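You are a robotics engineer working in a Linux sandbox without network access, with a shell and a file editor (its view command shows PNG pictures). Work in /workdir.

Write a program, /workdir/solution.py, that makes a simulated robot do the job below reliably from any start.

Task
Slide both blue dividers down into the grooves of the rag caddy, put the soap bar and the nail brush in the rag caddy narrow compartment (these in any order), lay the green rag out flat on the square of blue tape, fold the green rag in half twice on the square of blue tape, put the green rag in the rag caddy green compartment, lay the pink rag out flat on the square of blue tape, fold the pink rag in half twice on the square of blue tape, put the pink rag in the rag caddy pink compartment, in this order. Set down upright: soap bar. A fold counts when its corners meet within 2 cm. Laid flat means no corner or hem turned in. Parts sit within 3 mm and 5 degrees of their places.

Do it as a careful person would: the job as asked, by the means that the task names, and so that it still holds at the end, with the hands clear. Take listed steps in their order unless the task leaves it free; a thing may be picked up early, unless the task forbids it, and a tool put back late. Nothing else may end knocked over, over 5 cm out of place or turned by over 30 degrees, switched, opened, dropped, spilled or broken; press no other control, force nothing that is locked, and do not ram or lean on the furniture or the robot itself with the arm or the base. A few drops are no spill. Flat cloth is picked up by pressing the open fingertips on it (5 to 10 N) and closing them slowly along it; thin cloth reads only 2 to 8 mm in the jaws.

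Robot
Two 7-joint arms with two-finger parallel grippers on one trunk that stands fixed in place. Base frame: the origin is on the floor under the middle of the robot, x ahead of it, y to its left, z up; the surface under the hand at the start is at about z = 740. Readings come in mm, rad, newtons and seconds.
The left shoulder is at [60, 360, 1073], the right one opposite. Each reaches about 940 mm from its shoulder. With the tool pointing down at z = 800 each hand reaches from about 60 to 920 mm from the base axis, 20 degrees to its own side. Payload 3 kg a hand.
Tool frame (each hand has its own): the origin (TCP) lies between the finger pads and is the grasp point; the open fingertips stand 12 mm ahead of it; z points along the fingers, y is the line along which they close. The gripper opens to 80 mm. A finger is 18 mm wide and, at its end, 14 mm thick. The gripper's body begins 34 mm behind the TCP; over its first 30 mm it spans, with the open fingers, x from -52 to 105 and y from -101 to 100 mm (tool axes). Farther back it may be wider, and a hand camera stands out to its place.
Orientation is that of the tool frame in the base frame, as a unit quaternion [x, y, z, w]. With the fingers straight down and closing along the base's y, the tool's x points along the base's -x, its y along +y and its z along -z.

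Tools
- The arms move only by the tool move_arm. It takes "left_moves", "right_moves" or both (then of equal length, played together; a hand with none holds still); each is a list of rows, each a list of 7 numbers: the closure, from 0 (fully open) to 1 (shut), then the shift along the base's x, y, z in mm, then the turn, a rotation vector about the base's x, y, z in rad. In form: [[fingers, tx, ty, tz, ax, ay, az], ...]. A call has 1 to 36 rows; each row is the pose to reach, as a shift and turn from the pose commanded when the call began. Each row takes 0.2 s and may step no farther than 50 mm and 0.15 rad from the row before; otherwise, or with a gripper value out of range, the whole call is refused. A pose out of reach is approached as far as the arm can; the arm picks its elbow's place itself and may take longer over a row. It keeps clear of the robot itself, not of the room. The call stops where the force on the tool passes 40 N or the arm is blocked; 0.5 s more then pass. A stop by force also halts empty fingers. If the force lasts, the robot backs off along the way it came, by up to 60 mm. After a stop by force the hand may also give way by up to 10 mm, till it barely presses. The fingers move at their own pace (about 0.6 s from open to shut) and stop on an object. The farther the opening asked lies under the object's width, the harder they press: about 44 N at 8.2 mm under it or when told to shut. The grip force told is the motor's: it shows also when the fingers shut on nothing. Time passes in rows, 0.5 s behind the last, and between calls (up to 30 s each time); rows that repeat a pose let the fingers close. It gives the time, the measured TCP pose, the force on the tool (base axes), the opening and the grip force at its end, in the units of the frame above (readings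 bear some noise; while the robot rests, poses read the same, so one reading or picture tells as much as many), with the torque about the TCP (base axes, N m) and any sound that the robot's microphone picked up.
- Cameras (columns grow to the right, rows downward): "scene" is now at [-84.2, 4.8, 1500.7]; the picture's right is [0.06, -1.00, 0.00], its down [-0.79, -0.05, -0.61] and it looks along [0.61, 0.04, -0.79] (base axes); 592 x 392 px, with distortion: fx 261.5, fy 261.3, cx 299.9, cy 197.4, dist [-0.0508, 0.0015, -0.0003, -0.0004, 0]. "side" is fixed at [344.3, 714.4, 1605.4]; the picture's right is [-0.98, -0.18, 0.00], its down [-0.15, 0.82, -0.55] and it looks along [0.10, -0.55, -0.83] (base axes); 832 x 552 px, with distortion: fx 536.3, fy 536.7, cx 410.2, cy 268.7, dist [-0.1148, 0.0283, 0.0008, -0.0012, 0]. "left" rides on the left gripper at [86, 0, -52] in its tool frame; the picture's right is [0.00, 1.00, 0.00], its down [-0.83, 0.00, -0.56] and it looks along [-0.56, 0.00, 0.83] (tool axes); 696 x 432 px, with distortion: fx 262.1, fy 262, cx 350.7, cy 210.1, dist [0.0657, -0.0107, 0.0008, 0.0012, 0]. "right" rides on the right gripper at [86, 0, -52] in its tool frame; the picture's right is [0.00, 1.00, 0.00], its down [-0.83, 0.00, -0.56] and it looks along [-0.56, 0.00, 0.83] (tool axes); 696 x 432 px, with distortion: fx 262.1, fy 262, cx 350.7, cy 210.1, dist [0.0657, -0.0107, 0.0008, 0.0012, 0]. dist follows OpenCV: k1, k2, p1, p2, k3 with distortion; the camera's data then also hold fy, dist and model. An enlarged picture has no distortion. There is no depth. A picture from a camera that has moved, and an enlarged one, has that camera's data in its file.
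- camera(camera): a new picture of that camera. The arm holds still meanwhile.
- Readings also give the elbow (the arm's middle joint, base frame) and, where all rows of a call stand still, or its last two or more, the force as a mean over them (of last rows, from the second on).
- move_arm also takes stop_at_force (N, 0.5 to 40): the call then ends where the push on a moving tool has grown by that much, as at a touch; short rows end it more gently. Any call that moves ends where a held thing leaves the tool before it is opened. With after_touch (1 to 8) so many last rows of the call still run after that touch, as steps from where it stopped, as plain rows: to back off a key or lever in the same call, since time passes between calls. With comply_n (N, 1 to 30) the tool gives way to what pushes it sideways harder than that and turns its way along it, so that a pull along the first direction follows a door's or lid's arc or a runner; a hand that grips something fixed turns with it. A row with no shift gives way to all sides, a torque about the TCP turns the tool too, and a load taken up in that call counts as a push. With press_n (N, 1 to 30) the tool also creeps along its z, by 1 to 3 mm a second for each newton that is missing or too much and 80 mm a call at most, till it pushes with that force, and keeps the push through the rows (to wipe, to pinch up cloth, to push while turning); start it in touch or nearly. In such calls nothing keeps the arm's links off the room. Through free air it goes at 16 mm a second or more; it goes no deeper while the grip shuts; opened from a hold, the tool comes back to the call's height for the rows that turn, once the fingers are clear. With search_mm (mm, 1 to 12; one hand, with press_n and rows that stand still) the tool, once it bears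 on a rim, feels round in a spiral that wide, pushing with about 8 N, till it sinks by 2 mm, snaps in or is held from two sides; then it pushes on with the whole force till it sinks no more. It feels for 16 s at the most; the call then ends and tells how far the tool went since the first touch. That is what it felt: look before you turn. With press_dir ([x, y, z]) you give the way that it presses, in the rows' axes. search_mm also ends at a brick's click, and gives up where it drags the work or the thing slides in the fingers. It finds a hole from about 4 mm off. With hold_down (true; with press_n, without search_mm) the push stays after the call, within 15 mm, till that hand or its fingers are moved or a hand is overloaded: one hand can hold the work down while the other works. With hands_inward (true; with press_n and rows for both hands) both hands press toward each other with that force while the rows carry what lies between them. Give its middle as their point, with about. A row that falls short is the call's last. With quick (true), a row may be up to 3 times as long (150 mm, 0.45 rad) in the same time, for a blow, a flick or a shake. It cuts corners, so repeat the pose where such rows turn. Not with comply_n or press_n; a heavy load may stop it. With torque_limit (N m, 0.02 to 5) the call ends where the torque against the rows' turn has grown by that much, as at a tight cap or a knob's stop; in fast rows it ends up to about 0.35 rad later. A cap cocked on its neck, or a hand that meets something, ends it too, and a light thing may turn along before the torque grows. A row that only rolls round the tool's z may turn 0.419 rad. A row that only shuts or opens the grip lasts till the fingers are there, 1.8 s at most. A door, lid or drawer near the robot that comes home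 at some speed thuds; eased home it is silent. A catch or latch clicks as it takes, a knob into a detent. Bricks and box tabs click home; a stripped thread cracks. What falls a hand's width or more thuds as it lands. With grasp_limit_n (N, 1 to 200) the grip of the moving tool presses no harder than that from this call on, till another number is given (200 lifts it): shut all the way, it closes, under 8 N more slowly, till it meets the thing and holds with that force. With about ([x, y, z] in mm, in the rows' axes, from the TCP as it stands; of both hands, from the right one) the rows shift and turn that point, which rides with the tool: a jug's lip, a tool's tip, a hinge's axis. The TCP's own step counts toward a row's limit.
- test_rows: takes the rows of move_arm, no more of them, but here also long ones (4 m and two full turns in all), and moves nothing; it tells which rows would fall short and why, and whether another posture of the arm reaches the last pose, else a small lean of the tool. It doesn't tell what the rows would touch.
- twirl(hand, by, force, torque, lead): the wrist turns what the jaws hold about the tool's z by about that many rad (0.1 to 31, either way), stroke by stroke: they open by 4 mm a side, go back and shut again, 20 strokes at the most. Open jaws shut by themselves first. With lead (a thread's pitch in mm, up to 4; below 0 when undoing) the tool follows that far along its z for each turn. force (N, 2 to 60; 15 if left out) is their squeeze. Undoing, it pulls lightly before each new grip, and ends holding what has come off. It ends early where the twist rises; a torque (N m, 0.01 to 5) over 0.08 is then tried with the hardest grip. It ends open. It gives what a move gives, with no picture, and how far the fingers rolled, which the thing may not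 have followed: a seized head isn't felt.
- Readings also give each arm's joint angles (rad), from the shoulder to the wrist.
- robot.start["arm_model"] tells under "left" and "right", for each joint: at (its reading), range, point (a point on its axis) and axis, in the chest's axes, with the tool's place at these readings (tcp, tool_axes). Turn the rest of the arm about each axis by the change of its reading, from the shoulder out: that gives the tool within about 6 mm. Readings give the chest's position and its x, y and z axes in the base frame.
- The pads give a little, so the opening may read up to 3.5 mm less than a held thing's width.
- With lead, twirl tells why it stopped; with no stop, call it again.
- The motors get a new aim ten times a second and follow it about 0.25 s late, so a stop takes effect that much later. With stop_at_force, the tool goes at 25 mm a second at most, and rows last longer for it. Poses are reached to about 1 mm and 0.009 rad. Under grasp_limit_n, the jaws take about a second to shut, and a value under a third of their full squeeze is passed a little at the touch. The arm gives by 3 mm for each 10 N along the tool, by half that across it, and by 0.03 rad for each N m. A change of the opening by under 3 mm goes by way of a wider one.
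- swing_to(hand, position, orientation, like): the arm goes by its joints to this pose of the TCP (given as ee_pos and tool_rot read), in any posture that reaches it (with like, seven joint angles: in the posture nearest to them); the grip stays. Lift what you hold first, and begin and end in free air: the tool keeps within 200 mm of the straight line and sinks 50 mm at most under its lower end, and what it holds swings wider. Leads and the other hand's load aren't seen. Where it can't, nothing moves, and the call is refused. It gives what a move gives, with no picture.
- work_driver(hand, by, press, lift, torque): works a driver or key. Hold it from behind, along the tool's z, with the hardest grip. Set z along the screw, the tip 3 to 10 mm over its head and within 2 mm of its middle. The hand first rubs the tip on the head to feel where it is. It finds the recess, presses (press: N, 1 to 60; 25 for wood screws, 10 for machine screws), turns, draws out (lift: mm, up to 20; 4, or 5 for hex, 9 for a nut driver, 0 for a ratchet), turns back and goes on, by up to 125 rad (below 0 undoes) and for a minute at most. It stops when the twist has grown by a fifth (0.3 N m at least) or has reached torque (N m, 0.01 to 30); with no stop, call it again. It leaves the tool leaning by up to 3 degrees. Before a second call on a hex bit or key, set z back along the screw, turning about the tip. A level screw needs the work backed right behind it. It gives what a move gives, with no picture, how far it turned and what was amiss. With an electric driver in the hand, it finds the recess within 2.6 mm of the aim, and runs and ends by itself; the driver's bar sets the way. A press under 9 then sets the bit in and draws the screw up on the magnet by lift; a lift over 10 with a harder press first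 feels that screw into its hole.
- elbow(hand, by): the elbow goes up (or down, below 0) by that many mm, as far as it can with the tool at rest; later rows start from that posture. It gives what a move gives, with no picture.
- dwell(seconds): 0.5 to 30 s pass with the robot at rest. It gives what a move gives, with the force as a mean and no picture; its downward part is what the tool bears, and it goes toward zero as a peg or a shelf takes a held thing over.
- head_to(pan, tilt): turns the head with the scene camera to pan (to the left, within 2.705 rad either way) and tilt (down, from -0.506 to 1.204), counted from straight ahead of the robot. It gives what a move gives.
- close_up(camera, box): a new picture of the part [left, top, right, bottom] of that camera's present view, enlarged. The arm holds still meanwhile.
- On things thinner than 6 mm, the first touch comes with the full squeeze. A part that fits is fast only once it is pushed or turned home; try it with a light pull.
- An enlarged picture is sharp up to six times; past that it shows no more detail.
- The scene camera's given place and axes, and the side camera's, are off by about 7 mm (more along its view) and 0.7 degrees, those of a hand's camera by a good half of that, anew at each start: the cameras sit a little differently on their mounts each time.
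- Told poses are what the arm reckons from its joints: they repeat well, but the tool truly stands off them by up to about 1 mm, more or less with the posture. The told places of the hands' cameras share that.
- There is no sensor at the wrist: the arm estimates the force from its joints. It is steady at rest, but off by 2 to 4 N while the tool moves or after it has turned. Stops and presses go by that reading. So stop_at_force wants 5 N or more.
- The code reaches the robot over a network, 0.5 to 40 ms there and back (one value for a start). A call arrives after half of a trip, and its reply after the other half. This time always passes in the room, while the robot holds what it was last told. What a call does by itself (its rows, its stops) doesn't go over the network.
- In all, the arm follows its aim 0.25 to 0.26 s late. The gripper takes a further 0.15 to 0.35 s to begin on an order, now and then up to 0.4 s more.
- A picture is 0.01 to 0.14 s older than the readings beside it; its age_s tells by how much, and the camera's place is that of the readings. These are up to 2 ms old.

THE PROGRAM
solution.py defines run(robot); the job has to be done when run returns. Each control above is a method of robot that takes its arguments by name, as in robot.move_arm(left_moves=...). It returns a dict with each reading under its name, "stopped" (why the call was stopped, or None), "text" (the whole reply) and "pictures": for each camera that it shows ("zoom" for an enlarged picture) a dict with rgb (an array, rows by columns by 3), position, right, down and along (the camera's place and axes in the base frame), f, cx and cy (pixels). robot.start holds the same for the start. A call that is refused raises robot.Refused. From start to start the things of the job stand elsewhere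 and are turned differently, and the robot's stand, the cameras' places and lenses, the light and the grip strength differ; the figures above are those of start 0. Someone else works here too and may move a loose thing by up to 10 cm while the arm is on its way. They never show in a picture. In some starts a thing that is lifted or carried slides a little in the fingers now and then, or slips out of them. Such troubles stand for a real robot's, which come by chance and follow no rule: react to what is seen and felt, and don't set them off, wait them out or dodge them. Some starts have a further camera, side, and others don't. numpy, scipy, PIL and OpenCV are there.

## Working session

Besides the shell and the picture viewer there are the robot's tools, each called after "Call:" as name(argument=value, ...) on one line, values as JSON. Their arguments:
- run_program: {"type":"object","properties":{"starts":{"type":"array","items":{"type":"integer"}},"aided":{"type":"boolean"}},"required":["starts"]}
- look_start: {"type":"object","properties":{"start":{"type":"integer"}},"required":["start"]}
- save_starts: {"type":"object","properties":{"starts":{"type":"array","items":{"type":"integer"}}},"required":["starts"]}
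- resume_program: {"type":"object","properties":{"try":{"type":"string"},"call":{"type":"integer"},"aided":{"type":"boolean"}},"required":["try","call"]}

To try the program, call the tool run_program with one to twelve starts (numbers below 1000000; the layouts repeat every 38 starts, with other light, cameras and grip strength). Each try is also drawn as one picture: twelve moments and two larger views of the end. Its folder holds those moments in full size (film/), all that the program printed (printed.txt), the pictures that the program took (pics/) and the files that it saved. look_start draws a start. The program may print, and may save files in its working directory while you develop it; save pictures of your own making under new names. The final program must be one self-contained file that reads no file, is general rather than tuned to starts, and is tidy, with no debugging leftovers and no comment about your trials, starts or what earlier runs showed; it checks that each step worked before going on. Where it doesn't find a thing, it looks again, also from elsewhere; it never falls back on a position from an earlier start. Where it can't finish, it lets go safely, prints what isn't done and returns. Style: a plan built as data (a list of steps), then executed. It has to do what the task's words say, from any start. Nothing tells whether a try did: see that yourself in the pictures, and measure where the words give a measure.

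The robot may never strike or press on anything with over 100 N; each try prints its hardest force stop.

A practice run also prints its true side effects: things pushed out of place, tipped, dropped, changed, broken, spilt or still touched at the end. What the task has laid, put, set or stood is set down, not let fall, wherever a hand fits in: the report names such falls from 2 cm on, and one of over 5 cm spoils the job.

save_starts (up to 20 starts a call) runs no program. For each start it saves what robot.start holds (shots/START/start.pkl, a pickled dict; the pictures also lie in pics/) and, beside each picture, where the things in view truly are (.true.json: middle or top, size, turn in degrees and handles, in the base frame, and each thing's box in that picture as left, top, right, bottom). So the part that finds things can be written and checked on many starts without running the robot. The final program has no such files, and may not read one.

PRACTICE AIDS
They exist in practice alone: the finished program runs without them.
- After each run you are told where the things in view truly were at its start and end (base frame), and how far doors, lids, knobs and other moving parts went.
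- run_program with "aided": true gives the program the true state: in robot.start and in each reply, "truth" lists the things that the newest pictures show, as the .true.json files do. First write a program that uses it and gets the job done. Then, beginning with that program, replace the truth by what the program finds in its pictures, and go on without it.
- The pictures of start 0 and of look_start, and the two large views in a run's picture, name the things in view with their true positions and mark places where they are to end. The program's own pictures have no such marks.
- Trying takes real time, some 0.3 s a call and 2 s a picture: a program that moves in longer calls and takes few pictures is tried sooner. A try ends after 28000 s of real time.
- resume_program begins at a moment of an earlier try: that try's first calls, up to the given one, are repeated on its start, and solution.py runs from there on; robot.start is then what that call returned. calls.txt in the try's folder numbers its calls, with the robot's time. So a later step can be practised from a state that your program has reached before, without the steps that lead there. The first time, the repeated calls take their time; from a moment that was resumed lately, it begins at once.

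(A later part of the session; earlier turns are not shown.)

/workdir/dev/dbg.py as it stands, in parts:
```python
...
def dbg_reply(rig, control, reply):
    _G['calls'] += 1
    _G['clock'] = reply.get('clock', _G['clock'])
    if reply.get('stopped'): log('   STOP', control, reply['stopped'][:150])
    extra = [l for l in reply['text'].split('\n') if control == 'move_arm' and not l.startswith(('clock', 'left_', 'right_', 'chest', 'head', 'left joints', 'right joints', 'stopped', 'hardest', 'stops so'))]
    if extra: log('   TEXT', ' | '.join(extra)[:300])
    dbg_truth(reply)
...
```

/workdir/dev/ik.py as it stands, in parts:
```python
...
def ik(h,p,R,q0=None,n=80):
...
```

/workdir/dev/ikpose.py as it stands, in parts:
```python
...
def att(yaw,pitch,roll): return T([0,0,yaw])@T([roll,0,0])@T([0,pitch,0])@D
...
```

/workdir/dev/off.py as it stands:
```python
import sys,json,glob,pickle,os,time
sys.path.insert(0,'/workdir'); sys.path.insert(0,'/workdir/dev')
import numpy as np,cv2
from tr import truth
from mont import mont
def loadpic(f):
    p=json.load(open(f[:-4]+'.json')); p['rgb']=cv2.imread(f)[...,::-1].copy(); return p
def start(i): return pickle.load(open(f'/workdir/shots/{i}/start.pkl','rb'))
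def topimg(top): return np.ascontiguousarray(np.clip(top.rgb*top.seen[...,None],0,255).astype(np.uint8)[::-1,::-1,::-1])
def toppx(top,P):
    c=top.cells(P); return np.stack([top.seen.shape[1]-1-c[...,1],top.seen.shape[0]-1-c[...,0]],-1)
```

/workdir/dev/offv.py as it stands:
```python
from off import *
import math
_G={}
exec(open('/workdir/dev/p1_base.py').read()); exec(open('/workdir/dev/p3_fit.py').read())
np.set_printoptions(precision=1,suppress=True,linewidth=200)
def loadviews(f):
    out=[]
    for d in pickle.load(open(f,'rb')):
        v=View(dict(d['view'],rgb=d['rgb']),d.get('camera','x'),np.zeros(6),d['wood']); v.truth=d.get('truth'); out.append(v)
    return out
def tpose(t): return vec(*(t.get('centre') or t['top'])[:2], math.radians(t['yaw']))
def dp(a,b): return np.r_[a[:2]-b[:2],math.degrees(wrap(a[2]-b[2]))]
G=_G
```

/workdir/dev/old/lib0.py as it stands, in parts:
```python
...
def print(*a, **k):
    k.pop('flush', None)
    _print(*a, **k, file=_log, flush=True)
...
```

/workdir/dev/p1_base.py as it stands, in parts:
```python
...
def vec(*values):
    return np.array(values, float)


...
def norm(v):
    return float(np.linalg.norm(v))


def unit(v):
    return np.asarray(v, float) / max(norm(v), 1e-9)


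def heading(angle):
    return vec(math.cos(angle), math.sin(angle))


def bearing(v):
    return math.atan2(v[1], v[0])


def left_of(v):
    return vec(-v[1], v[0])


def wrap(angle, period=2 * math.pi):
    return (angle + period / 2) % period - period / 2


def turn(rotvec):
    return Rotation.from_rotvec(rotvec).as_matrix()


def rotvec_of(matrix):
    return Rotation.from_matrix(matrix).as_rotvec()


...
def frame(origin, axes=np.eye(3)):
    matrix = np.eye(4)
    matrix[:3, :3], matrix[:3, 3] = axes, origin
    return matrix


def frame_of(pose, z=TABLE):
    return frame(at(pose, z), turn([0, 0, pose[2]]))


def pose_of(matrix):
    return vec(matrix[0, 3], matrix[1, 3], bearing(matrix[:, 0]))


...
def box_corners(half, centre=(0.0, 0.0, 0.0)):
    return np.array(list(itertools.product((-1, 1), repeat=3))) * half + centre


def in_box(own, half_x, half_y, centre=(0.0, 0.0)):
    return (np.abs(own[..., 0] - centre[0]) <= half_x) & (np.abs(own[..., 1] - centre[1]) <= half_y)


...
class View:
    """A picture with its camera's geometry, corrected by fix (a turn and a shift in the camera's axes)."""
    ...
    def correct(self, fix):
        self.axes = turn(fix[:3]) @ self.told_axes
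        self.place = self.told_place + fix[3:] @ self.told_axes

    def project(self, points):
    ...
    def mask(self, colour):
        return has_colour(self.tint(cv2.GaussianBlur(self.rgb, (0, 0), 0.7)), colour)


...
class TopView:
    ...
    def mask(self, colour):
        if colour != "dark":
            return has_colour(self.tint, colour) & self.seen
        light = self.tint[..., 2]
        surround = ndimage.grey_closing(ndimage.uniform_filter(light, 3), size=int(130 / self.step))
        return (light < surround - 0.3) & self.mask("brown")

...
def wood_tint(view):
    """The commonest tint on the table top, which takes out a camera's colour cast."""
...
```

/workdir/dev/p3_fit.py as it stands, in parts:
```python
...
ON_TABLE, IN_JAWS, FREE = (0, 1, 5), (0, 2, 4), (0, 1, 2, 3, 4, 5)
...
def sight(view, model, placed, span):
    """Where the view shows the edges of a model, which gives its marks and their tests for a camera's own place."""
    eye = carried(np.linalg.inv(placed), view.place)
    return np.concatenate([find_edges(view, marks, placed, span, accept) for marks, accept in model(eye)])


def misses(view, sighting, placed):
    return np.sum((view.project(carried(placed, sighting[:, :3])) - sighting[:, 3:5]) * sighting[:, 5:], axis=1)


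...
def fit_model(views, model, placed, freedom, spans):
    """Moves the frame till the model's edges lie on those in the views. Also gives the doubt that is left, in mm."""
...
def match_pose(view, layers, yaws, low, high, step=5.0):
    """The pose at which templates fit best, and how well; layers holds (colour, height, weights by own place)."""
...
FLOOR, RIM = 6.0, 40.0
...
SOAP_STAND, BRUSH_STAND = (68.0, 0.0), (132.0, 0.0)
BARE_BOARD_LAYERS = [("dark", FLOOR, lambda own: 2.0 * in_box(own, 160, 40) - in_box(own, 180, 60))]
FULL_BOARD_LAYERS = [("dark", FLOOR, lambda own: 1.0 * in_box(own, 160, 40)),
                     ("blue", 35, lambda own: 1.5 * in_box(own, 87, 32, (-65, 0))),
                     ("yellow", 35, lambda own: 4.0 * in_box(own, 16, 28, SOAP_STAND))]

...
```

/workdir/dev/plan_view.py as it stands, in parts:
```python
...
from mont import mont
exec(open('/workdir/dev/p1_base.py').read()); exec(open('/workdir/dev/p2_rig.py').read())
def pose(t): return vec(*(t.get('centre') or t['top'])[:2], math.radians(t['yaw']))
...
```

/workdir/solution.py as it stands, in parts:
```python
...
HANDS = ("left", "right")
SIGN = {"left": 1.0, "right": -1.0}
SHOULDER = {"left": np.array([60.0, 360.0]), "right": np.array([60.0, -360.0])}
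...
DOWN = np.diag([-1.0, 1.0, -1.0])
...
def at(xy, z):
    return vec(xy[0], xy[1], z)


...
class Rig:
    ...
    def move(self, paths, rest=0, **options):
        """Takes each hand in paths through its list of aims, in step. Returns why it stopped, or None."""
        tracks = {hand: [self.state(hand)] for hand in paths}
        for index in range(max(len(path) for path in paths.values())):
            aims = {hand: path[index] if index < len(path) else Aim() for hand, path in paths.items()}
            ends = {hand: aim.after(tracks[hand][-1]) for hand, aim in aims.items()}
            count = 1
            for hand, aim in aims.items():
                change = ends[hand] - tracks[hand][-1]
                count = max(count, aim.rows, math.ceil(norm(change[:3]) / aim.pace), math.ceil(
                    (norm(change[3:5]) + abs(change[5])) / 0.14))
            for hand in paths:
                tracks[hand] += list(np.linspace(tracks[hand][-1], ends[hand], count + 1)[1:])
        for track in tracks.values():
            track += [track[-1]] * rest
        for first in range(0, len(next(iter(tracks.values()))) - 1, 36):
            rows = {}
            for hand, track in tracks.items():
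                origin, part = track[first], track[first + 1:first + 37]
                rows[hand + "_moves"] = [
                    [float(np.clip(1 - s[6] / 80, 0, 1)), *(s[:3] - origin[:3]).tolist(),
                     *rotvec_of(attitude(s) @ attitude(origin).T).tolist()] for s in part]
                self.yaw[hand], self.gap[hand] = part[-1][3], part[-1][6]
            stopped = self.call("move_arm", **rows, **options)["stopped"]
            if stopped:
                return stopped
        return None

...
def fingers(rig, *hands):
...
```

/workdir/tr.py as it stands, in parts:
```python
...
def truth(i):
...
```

View /tmp/m.png

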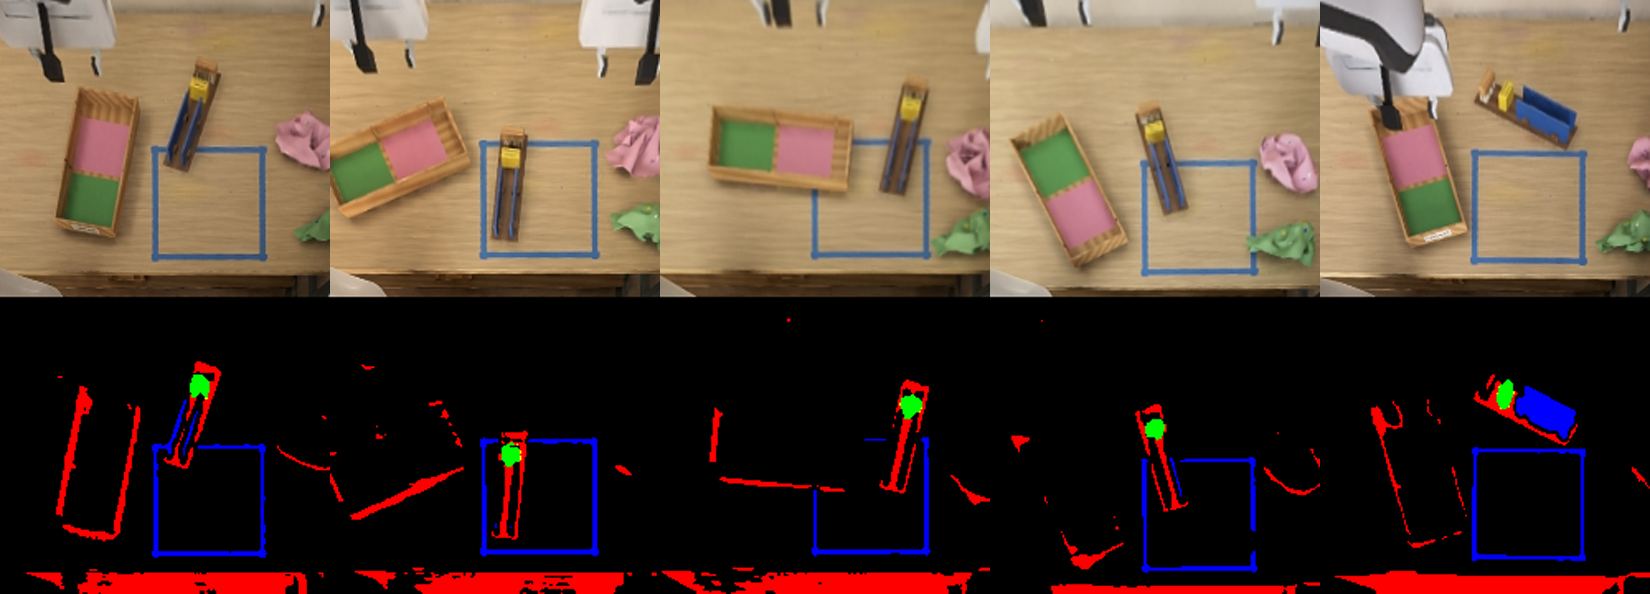

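```bash
cd /workdir/dev; python3 - <<'E'
s=open('p1_base.py').read()
s=s.replace("""        return (light < surround - 0.3) & self.mask("brown")""","""        return (light < surround - 0.35) & self.seen & ~self.mask("green") & ~self.mask("pink")""")
open('p1_base.py','w').write(s)
s=open('p3_fit.py').read()
s=s.replace("""FULL_BOARD_LAYERS = [("dark", FLOOR, lambda own: 1.0 * in_box(own, 160, 40)),
                     ("blue", 35, lambda own: 1.5 * in_box(own, 87, 32, (-65, 0))),
                     ("yellow", 35, lambda own: 4.0 * in_box(own, 16, 28, SOAP_STAND))]""","""FULL_BOARD_LAYERS = [("dark", 20, lambda own: 1.5 * in_box(own, 160, 45) - 0.5 * in_box(own, 190, 90)),
                     ("yellow", 30, lambda own: 5.0 * in_box(own, 16, 28, SOAP_STAND))]""")
open('p3_fit.py','w').write(s)
E
cat > p4_cal.py <<'E'


def calibrate(rig, views, model, pose, spans):
    """Finds a flat model's pose together with how each camera truly sits on its mount."""
    cameras = sorted({view.camera for view in views})
    spread = np.concatenate([np.repeat([0.012, 7.0] if c == "scene" else [0.007, 4.0], 3) for c in cameras])
    known = np.concatenate([rig.fix[c] for c in cameras])
    guess = np.r_[pose, known]

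    def apply(x):
        for view in views:
            view.correct(x[3:].reshape(-1, 6)[cameras.index(view.camera)])

    for span in spans:
        apply(guess)
        sightings = [sight(view, model, frame_of(guess[:3]), span) for view in views]

        def residuals(x):
            apply(x)
            parts = [misses(view, sighting, frame_of(x[:3])) for view, sighting in zip(views, sightings)]
            return np.concatenate(parts + [(x[3:] - known) / spread])

        scales = np.r_[1, 1, 0.005, spread / 4]
        fit = optimize.least_squares(residuals, guess, loss="soft_l1", f_scale=0.7, x_scale=scales, max_nfev=30)
        guess = fit.x
    log('calib', guess[:2], round(math.degrees(guess[2]), 2), 'n', [len(s) for s in sightings], 'med', np.median(np.abs(fit.fun)).round(3), *[(c, np.degrees(f[:3]).round(2).tolist(), f[3:].round(1).tolist()) for c, f in zip(cameras, guess[3:].reshape(-1, 6))])  #D
    if len(fit.fun) < 40 * len(views) or np.median(np.abs(fit.fun)) > 0.6:
        return None
    rig.fix.update(zip(cameras, guess[3:].reshape(-1, 6)))
    return guess[:3]
E
cat >> offv.py <<'E'
log=print
exec(open('/workdir/dev/p4_cal.py').read())
E
python3 - <<'E'
from offv import *
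o=[]
for i in range(20):
    d=start(i); t=truth(i); v=View(d['pictures']['scene'],'scene',np.zeros(6)); v.wood=wood_tint(v)
    T=tpose(t['square of blue tape']); lo,hi=vec(T[0]-190,-400),vec(1100,800)
    s2,B=match_pose(v,FULL_BOARD_LAYERS,np.radians(np.arange(0,360,4)),lo,hi)
    o.append((i,round(s2,2),dp(B,tpose(t['divider board'])).astype(int).tolist()))
print(o)
class R: pass
for r in ('15','3'):
    vs=[v for v in loadviews(f'/workdir/runs/007_start{r}/caddy.pkl') if v.focal[0]<400]
    P=tpose(vs[0].truth['rag caddy']); print(P[:2],math.degrees(P[2]))
    for sub in ([0,1],[0,1,2],[0,1,2,3,4]):
        rig=R(); rig.fix={'left':np.zeros(6)}
        calibrate(rig,[vs[k] for k in sub],caddy_model,P,(5,2))
    for v in vs: F,doubt=fit_model([v],caddy_model,frame_of(P),ON_TABLE,(6,2)); print(np.round(dp(pose_of(F),P),2).tolist(),G['fit'],end=' ')
    print()
E
```

```text
[(0, 0.73, [-10, 3, 0]), (1, 0.78, [-22, 3, 0]), (2, 0.8, [-30, 8, 0]), (3, 0.74, [-5, 0, 0]), (4, 0.76, [6, -8, 4]), (5, 0.72, [-6, 21, 3]), (6, 0.69, [-8, 19, -2]), (7, 0.76, [-14, -1, -3]), (8, 0.73, [2, 1, -7]), (9, 0.77, [-26, 18, 0]), (10, 0.79, [-21, -2, 10]), (11, 0.75, [-17, -7, 2]), (12, 0.76, [-34, 5, 0]), (13, 0.54, [4, -15, -22]), (14, 0.79, [-7, 12, 4]), (15, 0.77, [-3, 1, 1]), (16, 0.77, [-30, -11, 0]), (17, 0.72, [11, -7, 0]), (18, 0.72, [8, 22, 0]), (19, 0.62, [-14, 22, 8])]
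[595. 381.] -157.0
calib [595.1 381.5] -156.88 n [297, 299] med 0.254 ('left', [-0.24, 0.07, -0.0], [-0.1, 1.1, -0.0])
calib [595.2 381.4] -156.81 n [297, 297, 208] med 0.312 ('left', [-0.3, 0.02, 0.05], [-0.2, 1.3, -0.0])
calib [595.2 381.5] -156.77 n [297, 298, 208, 250, 210] med 0.285 ('left', [-0.18, -0.02, 0.09], [-0.3, 1.0, -0.1])
[0.21, 0.62, 0.24] (300, 300, 0.21) [0.18, 0.42, 0.26] (302, 302, 0.36) [0.21, 0.27, 0.25] (211, 211, 0.2) [0.04, 0.52, 0.18] (253, 253, 0.2) [0.61, 0.53, 0.02] (212, 229, 0.19) 
[581. 298.] -88.0
calib [582.5 298.4] -88.46 n [271, 214] med 0.252 ('left', [-0.06, -0.01, 0.0], [-0.6, -0.4, 0.9])
calib [582.4 298.5] -88.28 n [274, 214, 216] med 0.252 ('left', [-0.06, -0.15, 0.17], [-1.0, -0.4, 1.0])
calib [582.4 298.3] -88.28 n [273, 212, 216, 241, 234] med 0.237 ('left', [-0.02, -0.14, 0.19], [-0.9, -0.4, 1.1])
[1.5, 0.36, -0.28] (272, 276, 0.29) [1.37, 0.71, -0.16] (218, 218, 0.28) [1.27, 0.31, -0.29] (210, 217, 0.26) [1.33, 0.24, -0.33] (243, 244, 0.32) [1.16, 0.29, -0.29] (237, 237, 0.14) 
```

```bash
cd /workdir/dev; cat > p2_rig.py <<'E'


# ---------------------------------------------------------------- the robot

NEAREST, FARTHEST, STRETCHED = 340.0, 770.0, 795.0
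TRAVEL = TABLE + 150


def reach_of(hand, xy):
    return norm(np.asarray(xy)[:2] - SHOULDER[hand])


def reaches(hand, xy, near=NEAREST, far=FARTHEST):
    return near <= reach_of(hand, xy) <= far


def within_reach(hand, xy):
    outward = np.asarray(xy)[:2] - SHOULDER[hand]
    return SHOULDER[hand] + unit(outward) * np.clip(norm(outward), NEAREST + 20, FARTHEST - 20)


def wrist_room(hand, xy, yaw):
    """How far the last joint stays from the nearer end of its range."""
    return 2.86 - abs(yaw - bearing(np.asarray(xy)[:2] - SHOULDER[hand]) + SIGN[hand] * math.pi / 4)


def easy_yaw(hand, xy, yaw, period=math.pi):
    """Of the yaws that are the same but for the period, the one that suits the wrist best."""
    best = bearing(np.asarray(xy)[:2] - SHOULDER[hand]) - SIGN[hand] * (0.4 if period < 4 else math.pi / 4)
    return best + wrap(yaw - best, period)


def facing(hand):
    """The yaw at which a hand closes along x and its camera looks toward the other hand."""
    return -SIGN[hand] * QUARTER


def lean(hand, xy, yaw):
    """Pitch and roll that stretch the arm's reach to a far point, or ease the elbow at a near one."""
    outward = np.asarray(xy)[:2] - SHOULDER[hand]
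    amount = np.interp(norm(outward), (240, 330, 780, 835, 880), (-0.3, 0, 0, 0.22, 0.55))
    ahead = heading(yaw)
    return {"pitch": -amount * unit(outward) @ ahead, "roll": amount * unit(outward) @ left_of(ahead)}


def attitude(yaw, pitch, roll):
    """Fingers down and closing across the heading yaw; pitch leans the tips toward the hand's camera."""
    return turn([0, 0, yaw]) @ turn([roll, 0, 0]) @ turn([0, pitch, 0]) @ DOWN


def angles_of(axes):
    yaw, roll, pitch = Rotation.from_matrix(axes @ DOWN).as_euler("ZXY")
    return yaw, pitch, roll


class Aim:
    """A waypoint of one hand; what is left out stays as it is.

    pace is the longest step of a row, and rows the least count of them; a gentle move starts and ends softly."""

    def __init__(self, place=None, yaw=None, pitch=None, roll=None, gap=None, pace=48.0, rows=1, gentle=False):
        self.values = list([None] * 3 if place is None else place) + [yaw, pitch, roll, gap]
        self.pace, self.rows, self.gentle = pace, rows, gentle

    def after(self, before):
        return np.array([b if v is None else v for v, b in zip(self.values, before)], float)


def height(z, **options):
    return Aim((None, None, z), **options)


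class Rig:
    """The arms and cameras, in absolute poses: place, yaw, pitch, roll and the gap between the fingers."""

    def __init__(self, robot):
        self.robot = robot
        self.reading = robot.start
        self.posture = {hand: robot.start[hand + "_joint angles"] for hand in HANDS}
        self.yaw = {hand: 0.0 for hand in HANDS}
        self.gap = {hand: self.width(hand) for hand in HANDS}
        self.fix = {camera: np.zeros(6) for camera in HANDS + ("scene",)}
        self.wood, self.wide = {}, {}
        for camera in self.fix:
            if camera not in robot.start["pictures"]: continue  #D
            self.wide[camera] = View(robot.start["pictures"][camera], camera, self.fix[camera])
            self.wood[camera] = self.wide[camera].wood = wood_tint(self.wide[camera])

    def place(self, hand):
        return np.array(self.reading[hand + "_ee_pos"], float)

    def tool(self, hand):
        return frame(self.place(hand), Rotation.from_quat(self.reading[hand + "_tool_rot"]).as_matrix())

    def force(self, hand):
        return np.array(self.reading[hand + "_contact_force"], float)

    def width(self, hand):
        return float(self.reading[hand + "_width"])

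    def state(self, hand):
        yaw, pitch, roll = angles_of(self.tool(hand)[:3, :3])
        self.yaw[hand] += wrap(yaw - self.yaw[hand])
        return np.r_[self.place(hand), self.yaw[hand], pitch, roll, self.gap[hand]]

    def call(self, control, **arguments):
        reply = getattr(self.robot, control)(**arguments)
        if "left_ee_pos" in reply:
            self.reading = reply
        dbg_reply(self, control, reply)  #D
        return reply

    def move(self, paths, rest=0, **options):
        """Takes each hand in paths through its list of aims, in step. Returns why it stopped, or None."""
        tracks = {hand: [self.state(hand)] for hand in paths}
        for index in range(max(len(path) for path in paths.values())):
            aims = {hand: path[index] if index < len(path) else Aim() for hand, path in paths.items()}
            changes = {hand: aim.after(tracks[hand][-1]) - tracks[hand][-1] for hand, aim in aims.items()}
            gentle = any(aim.gentle for aim in aims.values())
            steps = max(max(norm(c[:3]) / aims[h].pace, (norm(c[3:5]) + abs(c[5])) / 0.14) for h, c in changes.items())
            count = max(math.ceil(steps * (1.9 if gentle else 1)), *(aim.rows for aim in aims.values()))
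            shares = np.arange(1, count + 1) / count
            if gentle:
                shares = shares ** 3 * (10 - 15 * shares + 6 * shares ** 2)
            for hand, track in tracks.items():
                track += list(track[-1] + shares[:, None] * changes[hand])
        for track in tracks.values():
            track += [track[-1]] * rest
        for first in range(0, len(next(iter(tracks.values()))) - 1, 36):
            rows = {}
            for hand, track in tracks.items():
                origin, part = track[first], track[first + 1:first + 37]
                rows[hand + "_moves"] = [
                    [float(np.clip(1 - s[6] / 80, 0, 1)), *(s[:3] - origin[:3]).tolist(),
                     *rotvec_of(attitude(*s[3:6]) @ attitude(*origin[3:6]).T).tolist()] for s in part]
                self.yaw[hand], self.gap[hand] = part[-1][3], part[-1][6]
            stopped = self.call("move_arm", **rows, **options)["stopped"]
            for hand, track in tracks.items():
                part = np.array(track[first:first + 37])
                self.yaw[hand] = part[np.argmin(np.linalg.norm(part[::-1, :3] - self.place(hand), axis=1).round()) * -1 - 1, 3]
            if stopped:
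                return stopped
        return None

    def go(self, hand, *aims, **options):
        return self.move({hand: list(aims)}, **options)

    def aim_at(self, hand, tool, **options):
        """The aim that brings the tool to a frame, by the shorter way round."""
        yaw, pitch, roll = angles_of(tool[:3, :3])
        return Aim(tool[:3, 3], easy_yaw(hand, tool[:3, 3], yaw, 2 * math.pi), pitch, roll, **options)

    def travel(self, hand, xy, z, yaw, pitch=0.0, roll=0.0, gap=None, pace=48.0):
        """Rises clear of the things on the table, crosses over and comes down at the place."""
        start = self.place(hand)
        level = max(z, min(start[2], TRAVEL + 60), TRAVEL if norm(start[:2] - xy[:2]) > 30 else 0)
        aims = [height(level, pace=pace)] if start[2] < level - 20 and start[2] < TRAVEL else []
        middle = (start[:2] + xy[:2]) / 2
        if reach_of(hand, middle) < NEAREST and norm(start[:2] - xy[:2]) > 150:
            aims.append(Aim(at(within_reach(hand, middle), level), pace=pace))
        aims += [Aim(at(xy, level), yaw, pitch, roll, gap, pace)] + [height(z, pace=pace)] * (level > z)
        return self.go(hand, *aims, rest=1)

    def park(self, *hands):
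        """Raises the hands out of the scene camera's way and brings strayed elbows back."""
        spots = {hand: vec(560, SIGN[hand] * 300, TABLE + 390) for hand in hands or HANDS}
        away = [hand for hand, spot in spots.items() if norm(self.place(hand) - spot) > 15]
        if away:
            self.move({h: [height(max(self.place(h)[2], TABLE + 90)), Aim(spots[h], 0, 0, 0)] for h in away})
        for hand in away:
            elbow = self.reading[hand + "_elbow"]
            joints = self.reading[hand + "_joint angles"]
            if abs(elbow[1] - SHOULDER[hand][1]) > 70 or abs(joints[0]) > 0.9:
                try:
                    self.call("swing_to", hand=hand, position=spots[hand].tolist(), orientation=[0, 1, 0, 0],
                              like=self.posture[hand])
                except self.robot.Refused:
                    pass
                self.yaw[hand] = 0.0

    def look(self, camera):
        picture = self.call("camera", camera=camera)["pictures"][camera]
        self.wide[camera] = View(picture, camera, self.fix[camera], self.wood[camera])
        return self.wide[camera]

    def zoom(self, camera, points):
        """A close-up that takes in the points. A hand's camera must have had a look from its present pose."""
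        wide = self.wide[camera]
        wide.correct(self.fix[camera])
        pixels = wide.project(points).reshape(-1, 2)
        low, high = pixels.min(axis=0), pixels.max(axis=0)
        half = wide.size / 2 * np.clip(np.max((high - low + 4) / wide.size), 1 / 6, 1)
        middle = np.clip((low + high) / 2, half, wide.size - half)
        box = [int(v) for v in np.r_[np.floor(middle - half), np.floor(middle + half)]]
        picture = self.call("close_up", camera=camera, box=box)["pictures"]["zoom"]
        return View(picture, camera, self.fix[camera], self.wood[camera])

    def overview(self, low, high):
        """The scene camera's close-up of a part of the table."""
        low, high = np.asarray(low, float), np.asarray(high, float)
        return self.zoom("scene", box_corners(at((high - low) / 2, 15), at((low + high) / 2, TABLE + 15)))
E
python3 - <<'E'
s=open('/workdir/dev/p2_rig.py').read()
old=s[s.index("            for hand, track in tracks.items():\n                part = np.array"):s.index("            if stopped:\n")]
s=s.replace(old,"")
s=s.replace("""        yaw, pitch, roll = angles_of(self.tool(hand)[:3, :3])
        self.yaw[hand] += wrap(yaw - self.yaw[hand])
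        return np.r_[self.place(hand), self.yaw[hand], pitch, roll, self.gap[hand]]
""","""        \"\"\"Place, yaw, pitch, roll and gap; the last joint tells which way round the yaw has gone.\"\"\"
        yaw, pitch, roll = angles_of(self.tool(hand)[:3, :3])
        rough = bearing(self.place(hand)[:2] - SHOULDER[hand]) - self.reading[hand + "_joint angles"][6] * JOINT7
        return np.r_[self.place(hand), rough + wrap(yaw - rough), pitch, roll, self.gap[hand]]
""")
open('/workdir/dev/p2_rig.py','w').write(s)
E
python3 - <<'E'
import sys; sys.path.insert(0,'/workdir/dev')
from ikpose import *
for h,S in (('left',1),('right',-1)):
    q=None
    for yaw in np.arange(0,-S*3.7,-S*0.9):
        q,e,a=ik(h,np.array([560,S*300,900.]),att(yaw,0,0),q); print(h,round(yaw,2),round(q[6],2),end=' | ')
    print()
E
```

```text
left 0.0 0.13 | left -0.9 -0.76 | left -1.8 -1.64 | left -2.7 -2.53 | left -3.6 -3.41 | 
right 0.0 0.12 | right 0.9 -0.77 | right 1.8 -1.66 | right 2.7 -2.54 | right 3.6 -3.43 | 
```

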